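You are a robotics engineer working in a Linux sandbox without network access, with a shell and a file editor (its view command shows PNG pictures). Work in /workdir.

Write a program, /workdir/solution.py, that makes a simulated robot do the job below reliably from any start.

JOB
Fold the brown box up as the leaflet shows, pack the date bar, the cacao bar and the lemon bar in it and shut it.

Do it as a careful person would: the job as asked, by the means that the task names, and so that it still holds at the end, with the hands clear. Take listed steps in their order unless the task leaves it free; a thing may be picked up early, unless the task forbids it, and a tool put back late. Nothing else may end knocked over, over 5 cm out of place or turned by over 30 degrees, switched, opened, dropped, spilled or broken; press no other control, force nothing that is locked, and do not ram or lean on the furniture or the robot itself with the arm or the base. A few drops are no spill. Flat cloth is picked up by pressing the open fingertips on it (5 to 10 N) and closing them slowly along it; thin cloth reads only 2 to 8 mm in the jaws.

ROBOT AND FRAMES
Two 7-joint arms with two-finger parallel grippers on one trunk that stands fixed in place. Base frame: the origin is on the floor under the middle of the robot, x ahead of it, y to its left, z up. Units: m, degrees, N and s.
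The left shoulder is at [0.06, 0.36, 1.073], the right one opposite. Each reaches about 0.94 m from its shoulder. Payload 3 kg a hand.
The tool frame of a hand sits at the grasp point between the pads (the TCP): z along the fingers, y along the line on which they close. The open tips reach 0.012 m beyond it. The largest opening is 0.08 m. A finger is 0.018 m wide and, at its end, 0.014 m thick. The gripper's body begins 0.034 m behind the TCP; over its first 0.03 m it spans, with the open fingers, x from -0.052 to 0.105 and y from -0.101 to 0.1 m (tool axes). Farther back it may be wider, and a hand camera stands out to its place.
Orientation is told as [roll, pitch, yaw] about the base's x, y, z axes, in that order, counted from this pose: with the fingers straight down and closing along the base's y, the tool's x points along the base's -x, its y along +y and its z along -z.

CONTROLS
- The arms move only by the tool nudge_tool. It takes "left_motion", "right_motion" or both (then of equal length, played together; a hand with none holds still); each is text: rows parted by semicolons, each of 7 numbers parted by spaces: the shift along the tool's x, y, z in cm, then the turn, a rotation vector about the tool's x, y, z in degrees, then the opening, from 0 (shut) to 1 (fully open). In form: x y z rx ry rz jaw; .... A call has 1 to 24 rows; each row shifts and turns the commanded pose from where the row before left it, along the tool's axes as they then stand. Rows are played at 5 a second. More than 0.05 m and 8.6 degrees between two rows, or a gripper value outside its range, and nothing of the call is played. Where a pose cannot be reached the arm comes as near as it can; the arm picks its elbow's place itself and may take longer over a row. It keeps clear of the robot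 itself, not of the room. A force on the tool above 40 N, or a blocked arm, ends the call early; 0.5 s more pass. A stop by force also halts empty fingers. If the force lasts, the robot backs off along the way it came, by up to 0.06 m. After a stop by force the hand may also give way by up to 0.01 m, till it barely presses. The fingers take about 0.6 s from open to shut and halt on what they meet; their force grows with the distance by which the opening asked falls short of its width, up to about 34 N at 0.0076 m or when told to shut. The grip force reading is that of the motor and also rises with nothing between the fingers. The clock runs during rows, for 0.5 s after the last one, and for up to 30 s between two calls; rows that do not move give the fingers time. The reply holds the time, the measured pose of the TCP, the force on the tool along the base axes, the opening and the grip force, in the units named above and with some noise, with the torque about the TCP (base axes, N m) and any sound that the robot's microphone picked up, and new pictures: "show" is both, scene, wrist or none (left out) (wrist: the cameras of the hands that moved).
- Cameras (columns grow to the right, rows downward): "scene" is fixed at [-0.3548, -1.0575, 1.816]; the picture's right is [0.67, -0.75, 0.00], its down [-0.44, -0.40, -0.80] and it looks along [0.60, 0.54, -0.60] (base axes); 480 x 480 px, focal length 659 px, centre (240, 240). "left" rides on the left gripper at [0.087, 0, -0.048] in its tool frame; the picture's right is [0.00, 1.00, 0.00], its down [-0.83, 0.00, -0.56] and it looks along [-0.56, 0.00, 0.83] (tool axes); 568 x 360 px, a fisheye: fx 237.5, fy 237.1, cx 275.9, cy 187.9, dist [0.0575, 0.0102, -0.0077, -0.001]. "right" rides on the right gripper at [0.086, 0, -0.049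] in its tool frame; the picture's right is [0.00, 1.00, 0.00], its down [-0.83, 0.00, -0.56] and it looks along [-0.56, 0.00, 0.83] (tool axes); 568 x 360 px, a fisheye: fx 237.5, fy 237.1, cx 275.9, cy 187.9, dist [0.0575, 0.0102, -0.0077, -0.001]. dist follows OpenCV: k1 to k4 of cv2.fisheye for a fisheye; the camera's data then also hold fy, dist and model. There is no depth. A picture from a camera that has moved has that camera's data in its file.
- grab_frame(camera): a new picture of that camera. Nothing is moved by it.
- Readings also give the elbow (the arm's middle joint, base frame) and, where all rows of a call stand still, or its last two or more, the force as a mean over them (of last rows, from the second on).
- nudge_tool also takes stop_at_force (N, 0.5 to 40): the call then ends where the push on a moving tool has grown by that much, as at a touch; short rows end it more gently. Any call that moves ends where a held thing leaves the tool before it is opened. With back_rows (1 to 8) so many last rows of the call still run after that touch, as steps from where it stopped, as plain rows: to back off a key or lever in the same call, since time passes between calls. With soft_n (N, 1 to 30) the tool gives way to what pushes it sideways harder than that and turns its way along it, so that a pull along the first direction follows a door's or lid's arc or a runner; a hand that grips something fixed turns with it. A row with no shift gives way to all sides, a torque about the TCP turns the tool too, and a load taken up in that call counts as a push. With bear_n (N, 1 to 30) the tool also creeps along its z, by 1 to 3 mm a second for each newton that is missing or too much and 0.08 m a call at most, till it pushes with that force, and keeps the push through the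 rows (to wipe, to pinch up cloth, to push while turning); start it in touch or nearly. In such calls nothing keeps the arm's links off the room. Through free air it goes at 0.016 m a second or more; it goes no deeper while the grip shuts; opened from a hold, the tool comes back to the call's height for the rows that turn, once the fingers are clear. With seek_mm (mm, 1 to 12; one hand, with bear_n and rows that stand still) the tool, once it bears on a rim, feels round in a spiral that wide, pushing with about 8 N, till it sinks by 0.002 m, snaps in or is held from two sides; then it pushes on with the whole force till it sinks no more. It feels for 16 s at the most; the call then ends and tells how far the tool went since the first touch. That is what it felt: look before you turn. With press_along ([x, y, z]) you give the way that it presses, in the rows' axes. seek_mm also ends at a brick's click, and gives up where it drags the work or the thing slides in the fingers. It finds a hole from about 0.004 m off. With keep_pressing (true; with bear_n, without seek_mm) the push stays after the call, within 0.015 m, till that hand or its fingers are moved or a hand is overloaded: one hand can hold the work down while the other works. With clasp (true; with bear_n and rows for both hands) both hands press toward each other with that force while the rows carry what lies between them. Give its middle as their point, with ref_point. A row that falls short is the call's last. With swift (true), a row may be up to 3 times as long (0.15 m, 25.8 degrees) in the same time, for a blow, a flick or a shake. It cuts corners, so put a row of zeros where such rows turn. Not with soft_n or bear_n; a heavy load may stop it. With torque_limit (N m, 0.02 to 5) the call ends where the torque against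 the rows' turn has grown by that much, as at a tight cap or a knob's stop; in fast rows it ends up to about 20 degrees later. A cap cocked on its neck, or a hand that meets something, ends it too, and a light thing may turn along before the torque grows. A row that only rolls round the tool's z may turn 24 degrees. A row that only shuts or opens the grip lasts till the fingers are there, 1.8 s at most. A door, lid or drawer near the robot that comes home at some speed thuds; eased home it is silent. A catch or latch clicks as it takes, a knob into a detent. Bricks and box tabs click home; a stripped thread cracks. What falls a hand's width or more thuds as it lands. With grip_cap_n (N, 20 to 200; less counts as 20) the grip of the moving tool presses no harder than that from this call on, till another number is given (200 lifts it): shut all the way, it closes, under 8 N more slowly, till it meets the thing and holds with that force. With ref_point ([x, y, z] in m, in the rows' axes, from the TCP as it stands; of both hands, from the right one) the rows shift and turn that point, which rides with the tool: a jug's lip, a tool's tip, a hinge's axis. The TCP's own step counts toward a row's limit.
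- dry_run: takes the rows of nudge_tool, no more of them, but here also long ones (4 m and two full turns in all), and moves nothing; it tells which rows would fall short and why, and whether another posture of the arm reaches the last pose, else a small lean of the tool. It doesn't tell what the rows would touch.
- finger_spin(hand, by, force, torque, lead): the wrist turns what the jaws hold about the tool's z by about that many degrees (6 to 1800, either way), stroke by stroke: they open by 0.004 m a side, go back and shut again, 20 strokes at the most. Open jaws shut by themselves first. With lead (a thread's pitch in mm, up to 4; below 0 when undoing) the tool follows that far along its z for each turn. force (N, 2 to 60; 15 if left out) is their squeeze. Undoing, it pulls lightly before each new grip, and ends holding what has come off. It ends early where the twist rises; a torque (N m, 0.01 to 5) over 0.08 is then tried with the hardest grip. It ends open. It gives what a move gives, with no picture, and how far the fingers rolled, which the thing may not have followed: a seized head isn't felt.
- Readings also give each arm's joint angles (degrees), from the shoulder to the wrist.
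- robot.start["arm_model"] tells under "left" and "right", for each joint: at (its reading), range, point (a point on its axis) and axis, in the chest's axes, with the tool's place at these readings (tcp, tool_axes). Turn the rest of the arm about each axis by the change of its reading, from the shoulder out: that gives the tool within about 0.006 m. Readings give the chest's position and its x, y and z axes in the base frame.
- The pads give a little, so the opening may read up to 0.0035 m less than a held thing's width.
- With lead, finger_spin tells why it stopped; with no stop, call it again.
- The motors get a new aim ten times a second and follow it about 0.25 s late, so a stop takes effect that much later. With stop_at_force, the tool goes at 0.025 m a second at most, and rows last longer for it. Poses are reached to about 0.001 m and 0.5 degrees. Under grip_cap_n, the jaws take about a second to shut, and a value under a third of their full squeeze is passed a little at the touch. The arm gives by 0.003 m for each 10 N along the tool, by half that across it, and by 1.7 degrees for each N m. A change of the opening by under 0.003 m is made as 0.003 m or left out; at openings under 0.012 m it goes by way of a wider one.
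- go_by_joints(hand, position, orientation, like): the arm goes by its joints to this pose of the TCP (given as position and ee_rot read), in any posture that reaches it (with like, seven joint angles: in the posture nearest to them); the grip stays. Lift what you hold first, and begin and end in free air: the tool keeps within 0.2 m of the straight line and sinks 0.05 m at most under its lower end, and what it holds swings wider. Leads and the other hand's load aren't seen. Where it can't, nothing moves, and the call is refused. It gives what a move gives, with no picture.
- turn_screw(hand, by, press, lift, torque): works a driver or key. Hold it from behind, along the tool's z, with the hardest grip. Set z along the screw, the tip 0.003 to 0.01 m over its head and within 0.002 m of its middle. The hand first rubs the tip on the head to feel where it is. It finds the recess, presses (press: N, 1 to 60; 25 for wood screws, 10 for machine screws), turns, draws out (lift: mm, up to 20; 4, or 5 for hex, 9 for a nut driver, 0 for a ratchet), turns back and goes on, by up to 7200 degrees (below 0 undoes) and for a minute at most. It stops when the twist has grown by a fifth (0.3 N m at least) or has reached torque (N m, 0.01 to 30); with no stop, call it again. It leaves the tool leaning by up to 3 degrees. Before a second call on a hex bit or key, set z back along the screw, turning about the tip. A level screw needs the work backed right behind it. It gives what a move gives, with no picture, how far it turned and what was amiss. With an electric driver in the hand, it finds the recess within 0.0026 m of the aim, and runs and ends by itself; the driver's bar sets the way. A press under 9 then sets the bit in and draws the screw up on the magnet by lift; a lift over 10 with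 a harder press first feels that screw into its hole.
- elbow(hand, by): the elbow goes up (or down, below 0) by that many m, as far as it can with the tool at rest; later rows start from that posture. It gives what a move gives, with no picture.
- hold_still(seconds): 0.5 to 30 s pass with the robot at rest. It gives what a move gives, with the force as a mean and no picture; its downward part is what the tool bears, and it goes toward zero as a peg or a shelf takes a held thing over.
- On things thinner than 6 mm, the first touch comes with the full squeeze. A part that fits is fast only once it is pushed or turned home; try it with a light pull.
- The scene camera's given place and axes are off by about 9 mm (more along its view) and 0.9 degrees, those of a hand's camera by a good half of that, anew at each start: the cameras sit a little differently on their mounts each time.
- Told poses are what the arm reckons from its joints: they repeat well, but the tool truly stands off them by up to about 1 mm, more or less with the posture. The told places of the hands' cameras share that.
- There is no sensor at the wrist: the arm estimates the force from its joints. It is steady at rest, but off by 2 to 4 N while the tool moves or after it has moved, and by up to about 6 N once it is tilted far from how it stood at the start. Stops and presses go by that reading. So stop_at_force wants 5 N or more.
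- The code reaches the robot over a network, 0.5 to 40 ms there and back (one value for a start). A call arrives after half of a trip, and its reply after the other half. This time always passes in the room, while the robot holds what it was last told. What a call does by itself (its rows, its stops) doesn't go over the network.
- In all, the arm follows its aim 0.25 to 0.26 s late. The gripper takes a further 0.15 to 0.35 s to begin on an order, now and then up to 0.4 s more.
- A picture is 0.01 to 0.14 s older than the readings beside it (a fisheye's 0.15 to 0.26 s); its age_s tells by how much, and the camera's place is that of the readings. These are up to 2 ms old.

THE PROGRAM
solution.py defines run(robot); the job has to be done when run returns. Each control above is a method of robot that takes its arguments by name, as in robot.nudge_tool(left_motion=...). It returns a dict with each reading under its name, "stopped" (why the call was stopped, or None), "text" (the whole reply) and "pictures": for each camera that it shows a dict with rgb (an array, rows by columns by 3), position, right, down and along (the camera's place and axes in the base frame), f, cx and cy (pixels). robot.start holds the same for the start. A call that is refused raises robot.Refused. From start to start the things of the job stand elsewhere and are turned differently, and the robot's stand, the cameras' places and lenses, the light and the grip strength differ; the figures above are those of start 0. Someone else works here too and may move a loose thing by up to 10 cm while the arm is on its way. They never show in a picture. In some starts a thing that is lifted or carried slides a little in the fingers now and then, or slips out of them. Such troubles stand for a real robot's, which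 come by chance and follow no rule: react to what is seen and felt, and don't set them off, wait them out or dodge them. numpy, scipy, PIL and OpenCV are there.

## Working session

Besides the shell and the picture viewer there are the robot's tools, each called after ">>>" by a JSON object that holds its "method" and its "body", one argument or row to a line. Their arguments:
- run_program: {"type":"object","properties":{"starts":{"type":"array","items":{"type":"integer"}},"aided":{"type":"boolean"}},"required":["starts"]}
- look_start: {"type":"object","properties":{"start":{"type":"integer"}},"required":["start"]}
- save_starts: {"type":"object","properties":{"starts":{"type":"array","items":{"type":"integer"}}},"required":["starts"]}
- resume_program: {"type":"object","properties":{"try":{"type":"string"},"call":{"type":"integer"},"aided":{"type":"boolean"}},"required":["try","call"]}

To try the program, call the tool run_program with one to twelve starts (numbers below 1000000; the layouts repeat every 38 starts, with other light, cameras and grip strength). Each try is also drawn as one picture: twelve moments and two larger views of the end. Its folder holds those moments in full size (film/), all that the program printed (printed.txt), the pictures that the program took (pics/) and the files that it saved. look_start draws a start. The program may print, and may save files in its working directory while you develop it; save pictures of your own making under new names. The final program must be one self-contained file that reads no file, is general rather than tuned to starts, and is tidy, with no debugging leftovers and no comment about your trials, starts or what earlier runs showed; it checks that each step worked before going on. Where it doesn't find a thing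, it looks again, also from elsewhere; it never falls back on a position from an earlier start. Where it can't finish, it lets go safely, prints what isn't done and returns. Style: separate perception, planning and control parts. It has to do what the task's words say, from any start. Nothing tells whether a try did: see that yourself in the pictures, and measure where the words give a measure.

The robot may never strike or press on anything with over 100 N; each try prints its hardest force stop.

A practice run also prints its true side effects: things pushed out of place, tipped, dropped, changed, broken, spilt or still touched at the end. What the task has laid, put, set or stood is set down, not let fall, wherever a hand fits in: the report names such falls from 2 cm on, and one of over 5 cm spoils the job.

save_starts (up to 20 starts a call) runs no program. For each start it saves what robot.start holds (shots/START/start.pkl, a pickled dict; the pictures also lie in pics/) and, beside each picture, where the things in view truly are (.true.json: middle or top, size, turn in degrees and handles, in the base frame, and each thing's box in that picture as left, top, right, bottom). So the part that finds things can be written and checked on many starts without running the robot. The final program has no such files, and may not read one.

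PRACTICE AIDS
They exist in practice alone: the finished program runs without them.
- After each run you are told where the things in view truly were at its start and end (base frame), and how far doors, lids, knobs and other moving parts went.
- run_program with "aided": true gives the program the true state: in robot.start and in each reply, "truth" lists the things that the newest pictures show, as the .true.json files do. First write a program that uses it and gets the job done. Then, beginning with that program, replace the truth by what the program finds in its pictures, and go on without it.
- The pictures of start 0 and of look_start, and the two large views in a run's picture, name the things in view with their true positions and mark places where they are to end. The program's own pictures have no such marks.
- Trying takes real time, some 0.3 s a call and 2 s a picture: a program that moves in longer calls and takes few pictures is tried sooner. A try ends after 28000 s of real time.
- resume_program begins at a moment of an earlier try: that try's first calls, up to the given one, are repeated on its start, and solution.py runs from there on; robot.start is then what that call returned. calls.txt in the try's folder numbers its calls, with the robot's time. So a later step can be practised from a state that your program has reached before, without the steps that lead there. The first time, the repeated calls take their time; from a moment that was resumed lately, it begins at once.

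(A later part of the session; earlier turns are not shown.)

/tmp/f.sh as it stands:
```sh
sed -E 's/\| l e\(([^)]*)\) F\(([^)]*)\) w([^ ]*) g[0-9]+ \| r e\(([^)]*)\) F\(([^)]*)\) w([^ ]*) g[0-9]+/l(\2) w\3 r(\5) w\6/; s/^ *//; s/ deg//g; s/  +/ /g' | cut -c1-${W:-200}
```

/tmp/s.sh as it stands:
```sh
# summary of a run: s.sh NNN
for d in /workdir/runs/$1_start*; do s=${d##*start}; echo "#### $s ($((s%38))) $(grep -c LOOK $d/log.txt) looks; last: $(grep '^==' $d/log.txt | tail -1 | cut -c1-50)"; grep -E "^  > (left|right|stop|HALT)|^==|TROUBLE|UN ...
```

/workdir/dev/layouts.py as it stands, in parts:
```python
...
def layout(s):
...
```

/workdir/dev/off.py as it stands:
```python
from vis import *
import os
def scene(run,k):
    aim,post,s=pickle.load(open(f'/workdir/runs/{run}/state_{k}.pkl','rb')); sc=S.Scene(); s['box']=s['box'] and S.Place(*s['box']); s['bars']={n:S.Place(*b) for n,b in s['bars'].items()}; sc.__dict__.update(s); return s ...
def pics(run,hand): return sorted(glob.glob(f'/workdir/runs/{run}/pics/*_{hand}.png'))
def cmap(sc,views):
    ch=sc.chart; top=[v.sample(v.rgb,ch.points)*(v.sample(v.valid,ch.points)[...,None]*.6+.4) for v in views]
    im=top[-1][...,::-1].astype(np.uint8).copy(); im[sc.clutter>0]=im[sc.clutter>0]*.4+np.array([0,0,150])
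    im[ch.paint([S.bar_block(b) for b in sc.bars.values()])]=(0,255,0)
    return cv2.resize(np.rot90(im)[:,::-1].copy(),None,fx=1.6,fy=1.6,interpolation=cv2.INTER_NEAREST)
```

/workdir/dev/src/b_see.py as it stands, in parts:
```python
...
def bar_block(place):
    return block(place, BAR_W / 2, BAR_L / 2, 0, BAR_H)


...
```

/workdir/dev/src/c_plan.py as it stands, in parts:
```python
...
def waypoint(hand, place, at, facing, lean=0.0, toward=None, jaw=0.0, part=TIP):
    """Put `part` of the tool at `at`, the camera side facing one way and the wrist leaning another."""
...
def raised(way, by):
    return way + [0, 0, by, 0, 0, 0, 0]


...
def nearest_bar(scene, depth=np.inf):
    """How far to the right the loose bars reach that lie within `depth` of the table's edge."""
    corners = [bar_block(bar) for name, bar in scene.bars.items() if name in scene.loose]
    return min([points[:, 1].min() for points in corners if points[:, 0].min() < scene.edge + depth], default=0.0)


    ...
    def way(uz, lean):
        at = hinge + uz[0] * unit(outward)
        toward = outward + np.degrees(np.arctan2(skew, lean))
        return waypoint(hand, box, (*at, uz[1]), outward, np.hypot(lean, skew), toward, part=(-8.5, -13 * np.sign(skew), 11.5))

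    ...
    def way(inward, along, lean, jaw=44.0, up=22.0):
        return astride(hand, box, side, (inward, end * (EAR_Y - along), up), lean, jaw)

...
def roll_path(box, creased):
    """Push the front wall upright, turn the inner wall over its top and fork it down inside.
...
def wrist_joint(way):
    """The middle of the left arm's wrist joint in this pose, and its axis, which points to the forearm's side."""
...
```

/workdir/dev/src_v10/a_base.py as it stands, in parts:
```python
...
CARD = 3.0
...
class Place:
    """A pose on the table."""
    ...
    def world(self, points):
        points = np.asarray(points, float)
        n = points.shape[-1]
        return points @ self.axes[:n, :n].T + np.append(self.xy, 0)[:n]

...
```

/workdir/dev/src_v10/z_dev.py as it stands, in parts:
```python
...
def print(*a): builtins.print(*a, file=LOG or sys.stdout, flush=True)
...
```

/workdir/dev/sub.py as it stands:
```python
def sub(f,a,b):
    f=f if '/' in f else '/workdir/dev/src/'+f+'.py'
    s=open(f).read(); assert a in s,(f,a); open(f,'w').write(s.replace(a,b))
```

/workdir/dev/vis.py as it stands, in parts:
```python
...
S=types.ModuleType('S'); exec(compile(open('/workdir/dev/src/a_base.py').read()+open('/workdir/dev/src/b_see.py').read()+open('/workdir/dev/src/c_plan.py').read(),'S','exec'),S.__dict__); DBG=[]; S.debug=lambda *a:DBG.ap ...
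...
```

```bash
cd /workdir; bash /tmp/s.sh 039; for s in 89; do sed -n '/^== 5/,$p' runs/039_start$s/log.txt | W=150 bash /tmp/f.sh | head -70; done
```

```text
#### 106 (30) 23 looks; last: == 10 end t 809.2
== 3 t 144.2| UNWOUND right|== 8 t 554.3| PULL date [736. 187. 32. 60. 12. -16. 0.] (724.5, 129.5, 54.5 deg) | PULL lemon [ 810. 94. 30. -195. -7. -10. 0.] (792.5, 107.0, 0.0 deg) | PULL cacao [857. 17. 31. -30. -21. -28. 0.] (759.0, 27.5, 6.0 deg) |
#### 109 (33) 26 looks; last: == 10 end t 902.0
== 1 t 29.9| > stopped in row 19 (right hand): the force on the tool passed its limit at 40 N |== 3 t 141.8| UNWOUND right|== 5 t 321.9| > left hand : row 5 (row 5: the arm is stretched; short by 0.003 m and 3.0 degrees)| UNWOUND left|== 6 t 505.2| > left hand : row 4 (row 4: the arm would meet the other arm; short by 0.023 m and 0.0 degrees)| UNWOUND right|== 8 t 657.7| PULL cacao [687. 56. 31. 60. -10. -7. 0.] (621.5, 22.5, 97.0 deg) | PULL date [ 867. 68. 34. -135. 13. -39. 0.] (759.0, 38.5, 121.5 deg) |
#### 38 (0) 21 looks; last: == 10 end t 764.1
== 3 t 120.8| UNWOUND right|== 6 t 368.8| > left hand : row 5 (row 5: the arm would meet the other arm; short by 0.024 m and 2.0 degrees)| UNWOUND right|== 8 t 523.6| PULL date [576. 199. 30. 0. -12. 0. 0.] (584.0, 134.0, 168.5 deg) | PULL lemon [747. 190. 30. 60. 16. -12. 0.] (734.5, 133.5, 77.0 deg) |
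#### 40 (2) 21 looks; last: == 10 end t 746.5
== 3 t 126.0| UNWOUND right|== 6 t 374.8| > left hand : row 5 (row 5: the arm would meet the other arm; short by 0.012 m and 1.0 degrees)| UNWOUND right|== 8 t 530.0| PULL lemon [813. 92. 30. -30. -7. -10. 0.] (784.5, 106.0, 55.5 deg) |
#### 43 (5) 23 looks; last: == 10 end t 763.3
== 1 t 30.8| > stopped in row 2 (right hand): the force on the tool passed its limit at 40 N |== 5 t 320.1| UNWOUND right|
#### 44 (6) 23 looks; last: == 10 end t 805.6
== 3 t 137.0| UNWOUND right|== 6 t 401.8| > left hand : row 5 (row 5: the arm would meet the other arm; short by 0.025 m and 2.0 degrees)| UNWOUND right|== 8 t 558.3| PULL date [ 582. 225. 31. -165. -12. 0. 0.] (586.5, 192.0, 35.5 deg) | PULL cacao [ 823. 132. 31. -180. -7. -10. 0.] (802.5, 143.5, 148.5 deg) |
#### 45 (7) 22 looks; last: == 10 end t 761.9
== 3 t 121.6| UNWOUND right|== 6 t 382.6| > left hand : row 5 (row 5: the arm would meet the other arm; short by 0.015 m and 1.0 degrees)| UNWOUND right|== 8 t 538.2| PULL lemon [853. 163. 35. -30. 13. -39. 0.] (791.0, 129.0, 51.5 deg) |
#### 47 (9) 23 looks; last: == 10 end t 810.0
== 3 t 122.4| UNWOUND right|== 8 t 536.3| PULL cacao [ 863. 116. 30. -180. -0. -20. 0.] (800.0, 129.5, 46.0 deg) | > stopped in row 22 (left hand): the held thing left the tool; the commanded pose is now the measured one|
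#### 48 (10) 22 looks; last: == 10 end t 796.2
== 3 t 127.1| UNWOUND right|== 6 t 393.8| > left hand : row 5 (row 5: the arm would meet the other arm; short by 0.021 m and 2.0 degrees)| UNWOUND right|== 8 t 556.1| PULL cacao [808. 38. 31. -60. -19. -6. 0.] (756.5, 46.5, 41.5 deg) | PULL lemon [760. 186. 32. 60. 12. -16. 0.] (748.5, 128.5, 167.0 deg) |
#### 80 (4) 22 looks; last: == 10 end t 783.2
== 1 t 30.6| > left hand : row 4 (row 4: the arm would meet the other arm; short by 0.019 m and 0.0 degrees)| UNWOUND left|== 3 t 132.5| UNWOUND right|== 8 t 538.7| PULL date [ 623. 95. 30. -165. -0. -12. 0.] (585.0, 90.0, 111.5 deg) | PULL lemon [ 843. 49. 31. -165. 9. -27. 0.] (754.5, 21.5, 151.5 deg) |
#### 89 (13) 15 looks; last: == 5 rolling the front wall over the ears t 297.9
== 3 t 133.4| UNWOUND right|== 5 t 297.9| > left hand : row 5 (row 5: the arm is stretched; short by 0.003 m and 3.0 degrees)| UNWOUND left| > left hand : row 5 (row 5: the arm is stretched; short by 0.003 m and 4.0 degrees)| UNWOUND left| > left hand : row 1 (row 1: joint 4 at its end (1 is at the shoulder); short by 0.017 m and 0.0 degrees)| UNWOUND right|TROUBLE the card does not stay folded|
#### 92 (16) 14 looks; last: == 5 rolling the front wall over the ears t 305.9
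== 3 t 124.3| UNWOUND right|== 5 t 305.9| > left hand : row 5 (row 5: the arm is stretched; short by 0.003 m and 2.0 degrees)| UNWOUND left| > left hand : row 5 (row 5: the arm is stretched; short by 0.004 m and 4.0 degrees)| UNWOUND left| > left hand : row 5 (row 5: the arm is stretched; short by 0.004 m and 4.0 degrees)| UNWOUND right|TROUBLE the card does not stay folded|
== 5 rolling the front wall over the ears t 297.9
gripped t 305.1 l(0.3 -0.2 -0.3) w0.0 r(-1.8 0.3 2.1) w2.6
carried t 308.6 l(1.7 0.7 -0.8) w0.0 r(-3.4 -0.3 2.9) w2.6
LOOK t 316 (629.7, -226.9, 164.8) err(-0.3 -0.9 -0.2)
. GOAL roll (630.0, -225.0, 165.0) ; areas [0.] ; share 0.91
gripped t 323.1 l(1.7 1.9 -0.7) w0.0 r(-3.3 2.3 -0.5) w2.6
upright t 324.7 l(1.7 0.6 -1.5) w0.0 r(-2.8 1.0 5.7) w2.6
lifted t 331.0 l(0.3 2.8 1.9) w30.8 r(-2.5 0.5 5.5) w2.6
over t 333.1 l(2.2 8.8 8.9) w30.8 r(-4.6 -1.5 6.6) w2.6
freed t 336.1 l(3.0 4.5 9.6) w31.2 r(-3.2 0.9 -0.5) w29.7
gripped t 341.5 l(-0.4 2.5 7.7) w31.7 r(0.2 -1.1 -0.4) w2.9
upright t 343.3 l(-3.1 0.9 7.0) w31.5 r(0.4 -1.4 0.1) w2.6
over t 344.0 l(-3.3 0.5 9.5) w31.7 r(-0.4 -1.7 1.2) w2.6
freed t 346.1 l(-2.2 0.5 8.7) w31.7 r(-3.7 1.6 -1.9) w29.7
gripped t 351.5 l(-1.0 2.4 8.4) w31.5 r(-1.1 0.6 0.8) w2.6
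upright t 352.4 l(-0.5 1.1 7.2) w31.2 r(-4.9 -1.2 3.9) w2.6
freed t 355.0 l(0.5 1.6 7.2) w31.2 r(-4.5 1.6 -0.5) w29.7
> left hand out of reach, approached as far as the arm can: row 5 (row 5: the arm is stretched; short by 0.003 m and 3.0rees)
> HALT a pose is out of reach
LOOK t 378 (629.8, -231.5, 165.4) err(-0.2 -0.5 0.4) fw=52/59/None wt=49/54/55 iw=2/6/15
. UNWOUND left [31.4, -2.4, -2.4, 132.7, -0.2, 49.8, 29.3] ; areas [ 0. 315. -6567. -7186.] ; share 0.94
gripped t 385.6 l(1.2 0.6 -0.5) w29.9 r(-2.7 0.8 -0.2) w2.6
upright t 387.2 l(0.9 0.7 -0.5) w29.9 r(-3.1 2.3 4.5) w2.6
lifted t 393.8 l(0.9 1.6 1.9) w29.9 r(-3.2 0.9 6.7) w2.6
over t 395.7 l(2.8 8.6 9.1) w30.1 r(-4.7 -1.9 8.5) w2.6
freed t 398.6 l(1.3 1.6 7.3) w30.6 r(-3.3 1.9 -1.3) w29.7
gripped t 403.9 l(-2.1 3.6 10.1) w30.4 r(0.2 -2.8 -0.1) w3.3
upright t 405.6 l(0.9 0.8 6.9) w30.1 r(-2.9 -1.0 2.6) w2.6
over t 406.3 l(-0.8 1.3 5.9) w30.4 r(-2.8 -1.3 2.9) w2.6
freed t 408.6 l(-0.4 1.7 5.5) w30.1 r(-3.0 -0.4 -1.8) w29.7
gripped t 414.0 l(-2.5 3.4 7.1) w30.4 r(-2.4 0.4 0.1) w2.6
upright t 414.9 l(2.2 0.5 5.1) w30.1 r(-3.5 1.8 5.7) w2.6
freed t 417.5 l(0.3 1.3 3.7) w30.1 r(-2.4 0.1 -1.4) w29.7
> left hand out of reach, approached as far as the arm can: row 5 (row 5: the arm is stretched; short by 0.003 m and 4.0rees)
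> HALT a pose is out of reach
LOOK t 440 (627.2, -239.1, 165.3) err(0.2 -1.1 0.3) fw=52/59/53 wt=49/54/56 iw=2/6/16
. GOAL roll (630.0, -225.0, 165.0) ; UNWOUND left [30.4, -2.4, -1.5, 132.6, 0.2, 49.9, 28.6] ; areas [ 0. 993. -5997. -6706.] ; share 0.95
gripped t 447.8 l(0.9 0.3 -1.3) w29.9 r(-3.6 -0.6 1.7) w2.6
carried t 448.7 l(0.8 1.7 -1.6) w29.9 r(-3.7 -1.8 3.2) w2.6
LOOK t 456 (630.9, -224.7, 165.4) err(-0.1 -0.7 0.4) fw=52/57/None wt=49/49/56 iw=2/2/16
. GOAL roll (630.0, -225.0, 165.0) ; areas [0.] ; share 0.79
gripped t 463.9 l(0.9 -0.7 -1.0) w29.9 r(-3.8 1.2 0.8) w2.6
upright t 465.4 l(-1.0 -0.5 -1.2) w29.9 r(-4.1 2.0 8.3) w2.6
lifted t 472.1 l(0.4 1.2 0.9) w29.9 r(-4.0 2.5 8.3) w2.6
over t 474.0 l(2.5 8.9 8.7) w30.1 r(-4.2 -1.4 8.0) w2.6
freed t 476.9 l(2.3 1.4 6.6) w30.6 r(-2.7 0.9 0.1) w29.7
gripped t 482.5 l(0.1 3.5 9.2) w30.4 r(0.4 -2.1 -0.5) w3.1
upright t 484.2 l(-0.3 -0.6 4.5) w30.1 r(-1.4 0.8 1.5) w2.6
over t 484.9 l(-2.6 1.2 7.7) w30.4 r(-1.7 0.3 1.8) w2.6
freed t 487.1 l(-1.1 0.9 6.8) w30.4 r(-3.5 0.5 -0.3) w29.7
gripped t 492.5 l(-2.3 2.0 7.9) w30.1 r(-0.6 1.7 2.0) w2.6
upright t 493.4 l(-0.5 0.5 5.1) w30.1 r(-5.1 0.5 6.1) w2.6
freed t 495.9 l(0.2 -0.5 5.3) w30.1 r(-3.9 0.1 -1.1) w29.7
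down t 501.4 l(0.0 0.4 5.4) w30.6 r(-2.7 0.4 -0.7) w29.7
pinched t 504.3 l(0.9 -0.1 1.4) w20.5 r(-3.0 0.9 0.0) w29.7
sunk t 506.4 l(-6.5 6.5 25.5) w20.5 r(-3.3 0.7 0.4) w29.7
open t 508.7 l(0.4 -0.4 -2.4) w29.9 r(-2.8 -0.6 0.2) w29.7
> left hand out of reach, approached as far as the arm can: row 1 (row 1: joint 4 at its end (1 is at the shoulder); short by 0.017 m and 0.0rees)
> HALT a pose is out of reach
LOOK t 531 (630.3, -223.0, 165.4) err(0.3 -1.0 0.4) lfe=92/91/87 wt=49/47/56 iw=2/1/45
. UNWOUND left [31.2, -2.5, -2.2, 132.7, 0.1, 49.9, 28.6] ; UNWOUND right [-9.1, -2.7, -19.9, 132.9, -1.1, 49.5, -28.3] ; areas [ 0. 527. -6384. -6700
TROUBLE the card does not stay folded
```

```bash
cd /workdir; for s in 92; do sed -n '/^== 5/,$p' runs/039_start$s/log.txt | W=150 bash /tmp/f.sh | head -40; done; echo; sed -n '/^== 5/,/^== 6/p' runs/032_start89/log.txt | W=150 bash /tmp/f.sh | head -40
```

```text
== 5 rolling the front wall over the ears t 305.9
gripped t 313.2 l(-0.9 -1.6 -1.4) w0.0 r(-0.4 0.6 3.8) w2.6
carried t 316.5 l(0.1 -3.1 -2.4) w0.0 r(-0.4 -1.3 1.8) w2.6
LOOK t 324 (631.6, -224.5, 164.3) err(0.6 1.5 0.3)
. GOAL roll (629.0, -225.0, 165.0) ; areas [0.] ; share 0.91
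gripped t 331.2 l(1.2 -0.5 -1.8) w0.0 r(1.0 -0.4 -0.1) w2.6
upright t 332.7 l(-0.4 -1.4 -1.1) w0.0 r(-0.7 -0.6 6.7) w2.6
lifted t 339.3 l(0.5 0.5 -1.5) w31.1 r(-1.1 -0.7 7.4) w2.6
over t 341.5 l(-0.5 4.1 5.9) w30.7 r(-0.9 -4.3 6.4) w2.6
freed t 344.4 l(-1.4 0.4 4.3) w31.1 r(-0.3 -0.5 0.4) w29.6
gripped t 349.7 l(-2.8 -2.7 6.2) w31.4 r(2.5 -2.3 1.5) w3.0
upright t 351.4 l(-2.4 -1.8 5.1) w31.4 r(3.5 -2.4 0.5) w2.6
over t 352.1 l(-2.9 -2.0 8.8) w31.8 r(1.7 -2.7 2.1) w2.6
freed t 354.3 l(-2.3 -2.0 7.9) w31.4 r(-0.5 -1.6 0.8) w29.6
gripped t 359.9 l(-0.5 -4.5 5.9) w31.4 r(1.2 -0.7 3.3) w2.6
upright t 360.9 l(-1.2 -4.1 4.5) w31.4 r(-0.2 0.0 6.4) w2.6
freed t 363.4 l(-1.1 -3.1 3.2) w31.4 r(-0.4 -0.3 0.4) w29.6
> left hand out of reach, approached as far as the arm can: row 5 (row 5: the arm is stretched; short by 0.003 m and 2.0rees)
> HALT a pose is out of reach
LOOK t 387 (632.4, -226.7, 163.9) err(1.4 1.3 -0.1) lfe=92/89/87 fw=52/60/None wt=49/53/55 iw=2/6/15
. UNWOUND left [31.0, -3.9, -3.9, 134.4, -0.5, 49.6, 27.4] ; areas [ 0. 2153. -4801. -5318.] ; share 0.96
gripped t 395.2 l(-0.5 -3.5 -2.9) w43.7 r(2.0 -0.2 0.9) w2.6
upright t 396.7 l(-0.6 -1.1 -1.0) w43.7 r(-1.6 0.4 7.9) w2.6
lifted t 403.7 l(-1.0 -0.1 -1.4) w30.3 r(-0.9 -1.0 7.8) w2.6
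over t 405.6 l(0.5 3.4 3.7) w30.7 r(-0.9 -2.1 6.5) w2.6
freed t 408.6 l(1.9 -1.9 2.3) w31.1 r(-0.6 0.1 0.4) w29.6
gripped t 413.8 l(-2.9 -1.5 7.2) w30.7 r(1.0 -2.4 0.7) w3.3
upright t 415.5 l(-1.4 -1.5 3.1) w31.1 r(0.4 -2.7 2.1) w2.6
over t 416.3 l(-3.9 -1.8 3.4) w31.1 r(1.8 -1.9 2.0) w2.6
freed t 418.4 l(-2.1 -1.9 2.0) w30.7 r(0.9 -0.6 0.5) w29.6
gripped t 424.2 l(-3.5 -0.9 3.9) w30.7 r(0.9 -0.7 2.4) w2.6
upright t 425.2 l(-2.3 -0.6 2.7) w30.7 r(-3.1 0.0 8.0) w2.6
freed t 427.7 l(-1.7 -1.5 2.4) w30.7 r(-0.5 0.2 -0.9) w29.6
> left hand out of reach, approached as far as the arm can: row 5 (row 5: the arm is stretched; short by 0.004 m and 4.0rees)
> HALT a pose is out of reach
LOOK t 450 (631.4, -228.5, 163.8) err(1.4 0.5 -0.2) fw=52/60/None wt=49/54/56 iw=2/6/16
. GOAL roll (629.0, -225.0, 165.0) ; UNWOUND left [28.3, -4.0, -1.3, 134.5, 0.1, 49.4, 26.6] ; areas [ 0. 1774. -5162. -5546.] ; share 0.95
gripped t 458.7 l(1.5 -1.2 -2.3) w30.7 r(2.4 -0.5 1.6) w2.6
upright t 460.2 l(1.6 -2.3 -0.5) w30.7 r(-0.7 1.8 10.9) w2.6
lifted t 467.1 l(-1.4 -0.5 -2.0) w30.3 r(-1.3 0.8 10.1) w2.6

== 5 rolling the front wall over the ears t 299.2
gripped t 306.9 l(0.6 -0.2 -0.9) w0.0 r(-3.7 0.7 2.9) w2.6
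carried t 310.2 l(1.6 0.0 0.1) w0.0 r(-2.8 0.0 -0.4) w2.6
LOOK t 317 (629.9, -225.5, 164.7) err(-0.1 0.5 -0.3)
. GOAL roll (630.0, -225.0, 165.0) ; areas [0.] ; share 0.91
gripped t 324.8 l(-1.1 1.3 -1.7) w0.0 r(-3.2 1.4 -0.3) w2.6
upright t 326.3 l(1.7 -0.2 -1.3) w0.0 r(-4.0 1.1 8.2) w2.6
lifted t 332.6 l(2.1 2.8 2.2) w31.0 r(-4.2 2.3 5.8) w2.6
over t 334.8 l(2.9 7.1 7.4) w30.8 r(-5.0 -1.0 6.9) w2.6
freed t 338.5 l(1.5 4.0 7.8) w31.2 r(-3.0 0.4 -0.6) w29.7
gripped t 344.0 l(-3.1 1.4 8.3) w31.7 r(0.8 -1.7 -0.5) w2.9
upright t 345.8 l(-1.9 2.5 7.2) w31.5 r(0.7 0.3 1.9) w2.6
over t 346.5 l(-1.2 0.2 8.8) w31.5 r(-0.1 0.5 3.1) w2.6
freed t 349.0 l(-1.1 -0.2 8.3) w31.5 r(-3.8 -0.3 -0.4) w29.7
gripped t 354.5 l(-2.6 -0.4 7.5) w31.5 r(-2.2 1.8 3.5) w2.6
upright t 355.5 l(0.7 -0.8 5.9) w31.2 r(-3.6 0.4 6.7) w2.6
freed t 357.6 l(0.6 -0.5 5.4) w31.2 r(-3.2 -0.5 -1.1) w29.7
down t 364.4 l(-0.1 -1.3 2.8) w31.0 r(-4.0 0.9 -0.3) w29.7
pinched t 367.0 l(1.0 -0.8 1.1) w16.9 r(-2.2 0.8 -0.3) w29.7
sunk t 369.1 l(-4.4 7.4 22.3) w15.2 r(-2.0 0.4 -0.6) w29.7
open t 371.6 l(1.0 -0.6 0.4) w29.9 r(-2.0 0.6 0.1) w29.7
> heard: click, click
seat t 375.2 l(-5.7 4.3 18.2) w0.0 r(-2.3 0.2 -1.1) w29.7
LOOK t 385 (635.1, -226.2, 164.8) err(0.1 -1.2 -0.2)
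. areas [ 0. -15457. -22211. -22796.] ; share 0.98
== 6 folding the lid's flap and wings t 385.0
```

```bash
cd /workdir/dev; export OMP_NUM_THREADS=1; cat > t5.py <<'EOF'
from off import *
for at in ((630,-225,165),(630,-190,165),(620,-215,165),(610,-225,165),(630,-225,155),(630,-225,175)):
    box=S.Place(*at); enter,lift,over,down,pinch=S.roll_path(box,False); seat=S.waypoint('left',box,(0,-S.WALL_Y+4,48),0)
    d=lambda w:int(np.linalg.norm(S.wrist_joint(w)[0]-S.LEFT_SHOULDER))
    print(at,d(enter),[d(w) for w in lift+over],[d(w) for w in down],d(pinch),d(S.raised(pinch,55)),d(S.raised(pinch,-16)),d(seat),d(S.raised(seat,14)), down[-1].round())
EOF
python3 t5.py; cat /tmp/j.py; python3 /tmp/j.py 039_start89 352 362;python3 /tmp/j.py 039_start89 498 512; python3 /tmp/j.py 032_start89 356 376; grep -h "GOAL roll" ../runs/03[0129]*/log.txt | grep -o "GOAL roll ([^)]*)" | sort | uniq -c
```

```text
(630, -225, 165) 659 [662, 661, 658, 658, 661, 664, 668, 672, 676, 681, 686, 689] [697, 709, 723, 725] 720 714 722 699 698 [ 662. -175.   19.  -15.   -0.    0.   31.]
(630, -190, 165) 643 [645, 645, 642, 642, 644, 647, 650, 654, 658, 662, 666, 669] [676, 687, 701, 702] 697 691 700 676 675 [ 662. -140.   19.  -15.   -0.    0.   31.]
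(620, -215, 165) 646 [649, 648, 645, 645, 647, 650, 654, 658, 663, 668, 672, 675] [683, 695, 709, 711] 706 699 708 685 684 [ 652. -165.   19.  -15.   -0.    0.   31.]
(610, -225, 165) 642 [645, 644, 641, 641, 643, 647, 651, 656, 660, 665, 670, 673] [681, 694, 708, 710] 705 699 707 684 683 [ 642. -175.   19.  -15.   -0.    0.   31.]
(630, -225, 155) 700 [701, 701, 701, 701, 701, 701, 703, 704, 707, 709, 712, 713] [717, 724, 733, 735] 732 726 734 710 709 [ 670. -181.   19.  -25.   -0.    0.   31.]
(630, -225, 175) 620 [625, 623, 618, 618, 623, 629, 635, 642, 649, 656, 662, 667] [678, 694, 713, 715] 708 702 710 689 688 [ 653. -170.   19.   -5.   -0.    0.   31.]
import sys,numpy as np
run,t0,t1=sys.argv[1],float(sys.argv[2]),float(sys.argv[3])
for l in open(f'/workdir/runs/{run}/joints.txt'):
    v=np.array(l.split(),float)
    if t0<=v[0]<=t1: print('%.1f'%v[0],'L',' '.join('%4.0f'%x for x in v[1:8]),'| R',' '.join('%4.0f'%x for x in v[8:15]),'|',' '.join('%3.0f'%x for x in v[15:]))
352.4 L   40   67   -5   58   36   51    2 | R   -1   26   14  139   26   11  -88 |  -0   1   7  -5  -1   4
355.0 L   40   67   -5   58   36   51    2 | R    0   18   13  141   24   17  -85 |   0   2   7  -4   2  -0
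358.1 L   40   67   -5   58   36   51    2 | R  -22    4   -7  136    1   40 -105 |  -0   2   7  -3   2  -0
359.8 L   45   85  -15   24   19   70   22 | R  -22    4   -7  136    1   40 -105 |  -3  -1   6  -2  -0  -1
361.3 L   45   84  -15   24   19   70   22 | R  -22    4   -7  136    1   40 -105 |  -2  -2   5  -2  -0  -1
499.2 L   28   67   16   60   12   46   11 | R -106   18   76  135  -26   44  -86 |   1  -2   3  -2   2  -1
501.4 L   41   84    2   26   -0   69   26 | R -106   18   76  135  -26   44  -86 |   0   0   5  -3   0  -1
504.3 L   40   91    2   14   -0   74   25 | R -106   18   76  135  -26   44  -86 |   1  -0   1  -3   1   0
506.4 L   40   89    2   18   -0   71   25 | R -106   18   76  135  -26   44  -86 |  -6   6  26  -3   1   0
508.7 L   40   91    2    6   -0   82   25 | R -106   18   76  135  -25   44  -86 |   0  -0  -2  -3  -1   0
509.9 L   40   91    2    6   -0   82   26 | R -106   18   76  135  -25   44  -86 |  -0   1  -0  -2   0   1
511.7 L   40   91    2    6   -0   82   26 | R -106   18   76  135  -25   44  -86 |  -1   1   1  -2   0   1
357.6 L   40   66   -5   58   37   50    1 | R   -2   18   14  141   22   17  -84 |   1  -0   5  -3  -0  -1
361.7 L   40   66   -5   58   37   50    1 | R  -24    4   -5  136    1   40 -104 |  -0  -1   6  -3   0  -2
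364.4 L   43   87   -7   22   10   70   24 | R  -24    4   -5  136    1   40 -104 |  -0  -1   3  -4   1  -0
367.0 L   43   78   -8   38   11   63   22 | R  -24    4   -5  136    1   40 -104 |   1  -1   1  -2   1  -0
369.1 L   43   80   -7   34   11   64   22 | R  -24    4   -5  136    1   40 -104 |  -4   7  22  -2   0  -1
371.6 L   44   69   -8   46   10   64   22 | R  -24    4   -5  136    1   40 -104 |   1  -1   0  -2   1   0
373.1 L   45   64   -7   57   10   58   21 | R  -24    4   -5  136    1   40 -104 |  -0   2   0  -2   0  -1
375.2 L   45   66   -7   56   10   58   22 | R  -24    4   -5  136    1   40 -104 |  -6   4  18  -2   0  -1
      6 GOAL roll (629.0, -190.0, 165.0 deg)
      1 GOAL roll (629.0, -197.2, 165.0 deg)
      4 GOAL roll (629.0, -225.0, 165.0 deg)
     14 GOAL roll (630.0, -190.0, 165.0 deg)
      1 GOAL roll (630.0, -197.2, 165.0 deg)
      3 GOAL roll (630.0, -214.3, 165.0 deg)
     20 GOAL roll (630.0, -225.0, 165.0 deg)
      4 GOAL roll (631.0, -190.0, 165.0 deg)
      2 GOAL roll (631.0, -217.9, 165.0 deg)
      3 GOAL roll (631.0, -225.0, 165.0 deg)
      2 GOAL roll (632.0, -190.0, 165.0 deg)
```

```bash
cd /workdir; sed -n '/^== 8/,/^== 9/p' runs/039_start47/log.txt | grep -v "^      \. [dcl] " | W=150 bash /tmp/f.sh | tail -22; for s in 109 43; do sed -n '/^== 1 /,/^== 2/p' runs/039_start$s/log.txt | W=150 bash /tmp/f.sh | head -12; done; grep -h -o "JAW [0-9. ]*" runs/039*/log.txt | awk '{printf "%.1f/%.2f ",$2,$3}'; echo; grep -h "^picked" runs/039*/log.txt | sed -E 's/.*\| l .* w([0-9.]+) g([0-9]+) \| r.*/\1\/\2/' | tr '\n' ' '; cd dev; python3 -c "
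from vis import *
for s in range(38):
    b,bars,Y=layout(s); c=np.vstack([S.bar_block(S.Place(*v)) for v in bars.values()]); i=c[:,1].argmin(); print(s,c[i,:2].round(),end='; ') if c[i,1]<-20 else 0"
```

```text
shoved t 661.0 l(-4.0 0.5 1.7) w0.0 r(0.4 -1.8 -0.1) w56.4
LOOK t 670 (604.3, -147.5, -196.8) err(1.3 -0.5 0.2)
. JAW 29.2 28.875 ; areas [0.] ; share 0.95
BARS d(553.0, -131.5, 160.0)e(-1.0 -0.5 -3) c(860.0, 129.5, 46.0)e(1.0 -0.5 0) l(655.0, -164.5, 165.5)e(1.0 -3.5 0)
pressed t 682.7 l(-4.4 0.9 6.4) w0.0 r(1.2 -0.2 -1.5) w56.4
pulled t 684.8 l(-0.3 0.6 4.3) w0.0 r(0.0 -1.0 -1.2) w56.4
BARS d(553.0, -131.5, 160.0)e(-1.0 -0.5 -3) c(803.5, 128.0, 44.5)e(0.5 -1.0 -0) l(655.0, -164.5, 165.5)e(1.0 -3.5 0)
. PULL cacao [ 863. 116. 30. -180. -0. -20. 0.] (800.0, 129.5, 46.0) ; c 1.28 0.23 (803.5, 128.0, 44.5)
picked t 710.0 l(-2.3 -0.5 2.1) w32.0 r(-0.6 0.2 0.1) w56.4
> stopped in row 22 (left hand): the held thing left the tool; the commanded pose is now the measured one
> HALT stopped in row 22 (left hand): the held thing left the tool; the commanded pose is now the measured one
LOOK t 729 (604.1, -147.6, -196.7) err(1.1 -0.6 0.3)
. JAW 29.6 29.125 ; areas [0.] ; share 0.95
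BARS d(553.0, -131.5, 160.0)e(-1.0 -0.5 -3) c(653.5, 17.5, 1.5)e(0.5 -1.5 -0) l(655.0, -164.5, 165.5)e(1.0 -3.5 0)
BARS d(553.0, -131.5, 160.0)e(-1.0 -0.5 -3) c(651.5, 16.0, 1.5)e(-1.5 -3.0 -0) l(655.0, -164.5, 165.5)e(1.0 -3.5 0)
picked t 756.2 l(-2.6 0.2 1.5) w32.0 r(1.2 -1.2 -1.8) w56.4
over t 760.2 l(-1.9 0.4 0.3) w32.0 r(0.8 -1.4 -1.1) w56.4
placed t 765.2 l(-2.0 0.4 -2.1) w39.6 r(1.2 -2.1 -1.0) w56.4
LOOK t 772 (604.0, -147.2, -196.7) err(1.0 -0.2 0.3)
. JAW 29.2 28.875 ; areas [0.] ; share 0.93
BARS d(553.0, -131.5, 160.0)e(0.0 -1.5 -3) c(603.5, -146.5, 163.0)e(0.5 0.5 0) l(655.0, -164.5, 165.5)e(1.0 -3.5 0)
== 9 shutting the lid t 772.4
== 1 folding up the first side t 29.9
pressed t 47.3 l(1.4 0.0 0.2) w56.0 r(-3.6 0.6 12.5) w79.9
> stopped in row 19 (right hand): the force on the tool passed its limit at 40 N (the readings are from after the stop); the commanded pose is now the
> HALT stopped in row 19 (right hand): the force on the tool passed its limit at 40 N (the readings are from after the stop); the commanded pose is no
LOOK t 64 (636.7, -234.5, 176.0) err(0.7 1.5 0.0)
. GOAL side (610.2, -243.2, 175.2) ; areas [0.] ; share 0.95
pressed t 68.6 l(0.1 0.2 1.0) w56.0 r(-5.0 0.3 14.0) w79.9
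dragged t 70.8 l(0.2 -0.1 0.8) w56.0 r(3.1 0.0 11.9) w79.9
LOOK t 75 (611.4, -241.0, 176.0) err(-0.6 1.0 0.0)
. areas [0.] ; share 0.94
entered t 86.3 l(-0.3 -0.3 1.0) w0.0 r(-7.3 1.4 21.4) w0.0
lifted t 88.0 l(-6.1 3.7 -2.1) w0.0 r(2.3 -0.8 17.7) w0.0
== 1 folding up the first side t 30.8
pressed t 48.3 l(-0.8 0.5 -0.5) w55.9 r(-4.7 -0.4 11.0) w79.8
> stopped in row 2 (right hand): the force on the tool passed its limit at 40 N (the readings are from after the stop); the commanded pose is now the 
> HALT stopped in row 2 (right hand): the force on the tool passed its limit at 40 N (the readings are from after the stop); the commanded pose is now
LOOK t 67 (655.8, -177.0, -156.4) err(0.8 -0.0 0.6)
. GOAL side (624.3, -200.0, -158.4) ; areas [0.] ; share 0.92
pressed t 72.0 l(-0.5 0.3 1.1) w55.9 r(-6.6 -0.9 16.7) w80.0
dragged t 74.6 l(-0.6 0.2 0.9) w55.9 r(4.6 -0.1 12.2) w80.0
LOOK t 79 (622.9, -194.4, -156.4) err(0.9 -0.4 0.6)
. areas [0.] ; share 0.93
entered t 90.8 l(0.2 -1.5 -2.6) w0.0 r(-8.7 -2.0 20.5) w0.0
lifted t 92.6 l(-5.5 0.8 -3.3) w0.0 r(-0.6 -0.1 17.4) w0.0
29.4/29.00 29.1/28.88 29.1/28.62 29.2/28.62 29.9/29.25 30.1/29.50 29.4/28.88 29.6/29.25 29.0/28.62 29.5/29.12 29.5/29.12 29.4/29.00 29.9/29.50 29.7/29.12 29.9/29.25 29.0/28.62 29.0/28.62 29.7/29.12 29.8/29.25 29.3/28.88 29.5/29.12 29.2/29.00 29.2/28.88 29.6/29.12 29.2/28.88 29.2/28.75 29.2/28.75 30.0/29.50 29.7/29.38 29.1/28.62 30.0/29.50 
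31.1/10 31.6/15 31.1/15 31.3/13 32.0/10 31.7/7 31.1/10 31.5/10 31.5/14 31.6/7 31.8/9 32.1/9 31.7/5 31.5/10 32.0/10 31.1/10 31.5/12 31.8/11 31.2/10 31.2/14 31.7/14 31.6/6 32.0/8 32.0/7 32.0/9 29.8/11 30.4/14 31.6/15 30.2/9 30.8/19 31.4/18 3 [625. -42.]; 12 [822. -30.]; 13 [639. -63.]; 16 [624. -46.]; 18 [792. -25.]; 30 [850. -21.]; 31 [788. -53.]; 33 [660. -54.]; 34 [648. -65.]; 35 [601. -61.]; 
```

```bash
cd /workdir; for d in runs/03[0129]_*; do awk -v d=${d#runs/} '/^==/{st=$2} /^[a-z]+ +t /{last=$1; line=$0} /^  > stopped.*force on the tool passed/{print d, "step",st,"after",last, substr($0,5,32)}' $d/log.txt; done; grep -h "^entered" runs/039*/log.txt | sed -E 's/.*l e\([^)]*\) F\([^ ]* [^ ]* ([^)]*)\).*r e\([^)]*\) F\([^ ]* [^ ]* ([^)]*)\).*/\1,\2/' | head -40 | tr '\n' ' '
```

```text
031_start46 step 5 after freed stopped in row 7 (left hand): th
031_start49 step 5 after freed stopped in row 7 (left hand): th
031_start51 step 5 after freed stopped in row 5 (left hand): th
031_start51 step 5 after freed stopped in row 6 (left hand): th
031_start56 step 5 after freed stopped in row 6 (left hand): th
031_start65 step 6 after lifted stopped in row 5 (right hand): t
031_start69 step 1 after pressed stopped in row 3 (right hand): t
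031_start70 step 5 after freed stopped in row 6 (left hand): th
031_start71 step 5 after freed stopped in row 5 (left hand): th
031_start72 step 5 after seat stopped in row 11 (left hand): t
031_start73 step 5 after freed stopped in row 5 (left hand): th
032_start89 step 6 after lifted stopped in row 5 (left hand): th
039_start109 step 1 after pressed stopped in row 19 (right hand): 
039_start43 step 1 after pressed stopped in row 2 (right hand): t
-1.8,20.7 -0.4,23.8 -1.8,4.9 -1.0,21.4 -1.0,23.5 16.2,-0.8 18.2,-1.6 13.7,0.1 1.0,21.4 -0.6,24.3 0.9,4.4 -0.6,20.2 0.1,23.0 19.0,-0.4 16.2,-0.5 16.6,-0.6 -0.6,20.2 -1.3,23.0 0.0,5.6 -0.5,20.8 -2.0,23.1 15.0,-0.3 16.6,-0.6 10.9,-1.2 2.0,23.1 -1.7,23.6 0.7,6.2 0.8,22.8 -1.9,25.7 16.2,1.0 17.7,1.7 13.1,1.6 -2.6,20.5 1.7,23.1 2.0,6.0 0.7,19.8 0.3,24.3 20.2,1.3 16.9,0.9 15.8,-0.3 awk: fatal: cannot open file `runs/030_start1/log.txt' for reading: No such file or directory
awk: fatal: cannot open file `runs/030_start11/log.txt' for reading: No such file or directory
awk: fatal: cannot open file `runs/030_start13/log.txt' for reading: No such file or directory
awk: fatal: cannot open file `runs/030_start3/log.txt' for reading: No such file or directory
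awk: fatal: cannot open file `runs/030_start37/log.txt' for reading: No such file or directory
awk: fatal: cannot open file `runs/030_start8/log.txt' for reading: No such file or directory
```

```bash
cd /workdir; sed -n '/^== 6/,/^== 7/p' runs/039_start38/log.txt | W=150 bash /tmp/f.sh; python3 /tmp/j.py 039_start38 440 475; sed -n '/^== 1 /,/^== 2/p' runs/039_start80/log.txt | W=150 bash /tmp/f.sh | tail -12
```

```text
== 6 folding the lid's flap and wings t 368.8
gripped t 376.4 l(-0.6 -0.4 1.1) w0.0 r(-0.6 -0.8 -0.2) w2.5
carried t 379.1 l(-0.8 -0.7 1.0) w0.0 r(0.2 -0.1 1.5) w2.5
LOOK t 386 (707.7, -200.0, 89.8) err(-1.3 -0.0 -0.2)
. GOAL lid (709.0, -200.0, 90.0) ; areas [0.] ; share 0.97
entered t 397.0 l(-1.2 -0.4 -0.5) w0.0 r(-5.9 -3.3 20.8) w0.0
lifted t 398.7 l(-3.6 1.1 -2.1) w0.0 r(-4.5 -2.2 20.4) w0.0
over t 400.1 l(-5.6 2.1 0.5) w0.0 r(-1.9 -0.8 19.4) w0.0
> left hand out of reach, approached as far as the arm can: row 5 (row 5: the arm would meet the other arm; short by 0.024 m and 2.0rees)
> HALT a pose is out of reach
LOOK t 424 (710.1, -201.4, 89.0) err(-0.9 0.6 -0.0)
. UNWOUND left [12.2, -7.0, 9.9, 137.9, 1.7, 49.1, 20.9] ; UNWOUND right [-0.9, -7.5, -21.1, 138.0, -3.7, 49.1, -19.4] ; areas [ 0. -550.] ; share 0.9
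entered t 434.1 l(1.7 0.7 -2.0) w0.0 r(-7.7 0.2 23.1) w0.0
lifted t 435.9 l(-0.9 5.3 -1.9) w0.0 r(-4.3 -2.0 23.2) w0.0
over t 438.0 l(-3.6 13.9 13.6) w0.0 r(-3.3 -3.1 22.0) w0.0
LOOK t 447 (711.3, -201.0, 89.4) err(-0.7 1.0 -0.6)
. GOAL lid (709.0, -200.0, 90.0) ; areas [ 0. -2634. -2562.] ; share 0.97
entered t 458.3 l(-3.3 3.2 15.0) w0.0 r(-1.2 -0.4 -0.3) w0.0
lifted t 460.1 l(-2.9 4.9 14.8) w0.0 r(-0.6 -4.9 -2.9) w0.0
over t 462.2 l(-3.7 6.5 16.9) w0.0 r(-5.5 -15.9 17.6) w0.0
LOOK t 472 (710.7, -202.1, 88.6) err(-1.3 1.9 -0.4)
. GOAL lid (709.0, -200.0, 90.0) ; areas [ 0. -2571. -2499.] ; share 0.97
== 7 raising the back wall t 472.5
440.2 L   20   38   26  119   23   11  -75 | R   -4   29   16  135   23   16 -102 |  -0   1  -1  -0  -1  -1
442.9 L   10    0   12  141    1   39  -70 | R   -4   28   16  135   23   16 -102 |  -0  -0   0  -0  -0  -1
443.8 L   10   -0   12  141   -0   39  -68 | R   -4   28   16  135   23   16 -102 |   0  -0   0  -0  -0  -2
446.3 L   10   -0   12  141   -0   39  -68 | R   15   25   13  102  -27   68  -48 |  -1  -0  -0  -1  -1  -0
447.2 L   10    0   12  141   -0   39  -68 | R   15   25   13  102  -27   68  -48 |  -0   0  -1  -1  -0  -1
449.6 L   10   -0   12  141   -0   39  -68 | R  -29   14   26  144   47   34 -136 |  -2   0  -1   0   1  -0
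450.9 L   10   -0   12  141   -0   39  -68 | R  -28   25   25  142   48   26 -140 |  -2  -0  -1  -1   0   0
454.0 L   30   44   17   96   -3   32  -47 | R  -28   25   25  142   48   26 -140 |  -1   1  -1  -0  -1   0
456.0 L   30   51   17   94   -4   28  -47 | R  -28   25   25  142   48   26 -140 |  -0   0  -0  -0  -1   0
458.3 L   31   53   16   93   -4   27  -47 | R  -26   33   25  139   52   21 -144 |  -3   3  15  -1  -0  -0
460.1 L   30   53   16   93   -4   27  -47 | R  -25   26   27  142   52   23 -139 |  -3   5  15  -1  -5  -3
462.2 L   31   53   16   93   -4   27  -47 | R  -17   28   28  141   51   15 -131 |  -4   6  17  -6 -16  18
463.7 L   30   53   16   93   -4   27  -47 | R  -22   19   25  144   46   24 -131 |  -3   6  15   0   0  -2
464.5 L   30   51   17   94   -4   28  -47 | R  -21   19   25  144   46   24 -131 |  -1  -1  -2   0   0  -2
467.8 L    9    0   13  141    0   39  -69 | R  -22   19   25  144   46   24 -131 |  -1  -2  -0   1   0  -1
468.8 L    9    0   13  141   -0   40  -68 | R  -22   19   25  144   46   24 -131 |  -1  -1   0  -0   0  -1
471.6 L    9    0   13  141   -0   39  -68 | R    5   27   25  102  -32   70  -45 |  -1   1  -0  -1   0  -1
472.5 L    9    0   13  141   -0   39  -68 | R    4   26   25  102  -32   70  -46 |  -0   0  -0  -0  -1  -1
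pressed t 47.9 l(0.0 1.1 -0.5) w56.0 r(-2.1 -3.9 15.3) w80.1
dragged t 52.8 l(0.0 0.8 -0.8) w56.0 r(5.9 -0.6 13.9) w80.1
LOOK t 57 (604.8, -196.5, 158.3) err(-0.2 -1.5 0.3)
. GOAL side (602.4, -203.4, 157.4) ; areas [0.] ; share 0.94
entered t 68.7 l(0.0 2.9 2.3) w0.0 r(-6.7 -0.6 25.8) w0.0
lifted t 70.4 l(-1.4 4.4 -2.7) w0.0 r(-0.8 0.6 24.0) w0.0
over t 71.9 l(-7.6 6.4 3.0) w0.0 r(4.2 -1.2 21.4) w0.0
> left hand out of reach, approached as far as the arm can: row 4 (row 4: the arm would meet the other arm; short by 0.019 m and 0.0rees)
> HALT a pose is out of reach
LOOK t 90 (608.8, -197.0, 156.9) err(-0.2 -1.0 -0.1)
. UNWOUND left [25.0, -6.8, -2.0, 137.9, -0.2, 48.5, 23.1] ; areas [ 0. -3448. -2559.] ; share 0.94
== 2 folding up the second side t 89.8
```

```bash
cd /workdir/dev; python3 -c "
from sub import sub
sub('c_plan','[way((16, length + 15), end_lean)]','[way((length - 2, length + 12), end_lean)]')
sub('c_plan','Place(edge + 100, max(y + 10, -225), 165)','Place(edge + 98, min(-188, nearest_bar(scene) - 135), 165)')
sub('e_job','(*box.world((0, 30)) - slip / 2, CARD - 6)','(*box.xy - slip / 2, CARD - 6)')
"; cd ..; python3 dev/loc.py build 0 99 1
```

```text
(no output)
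```

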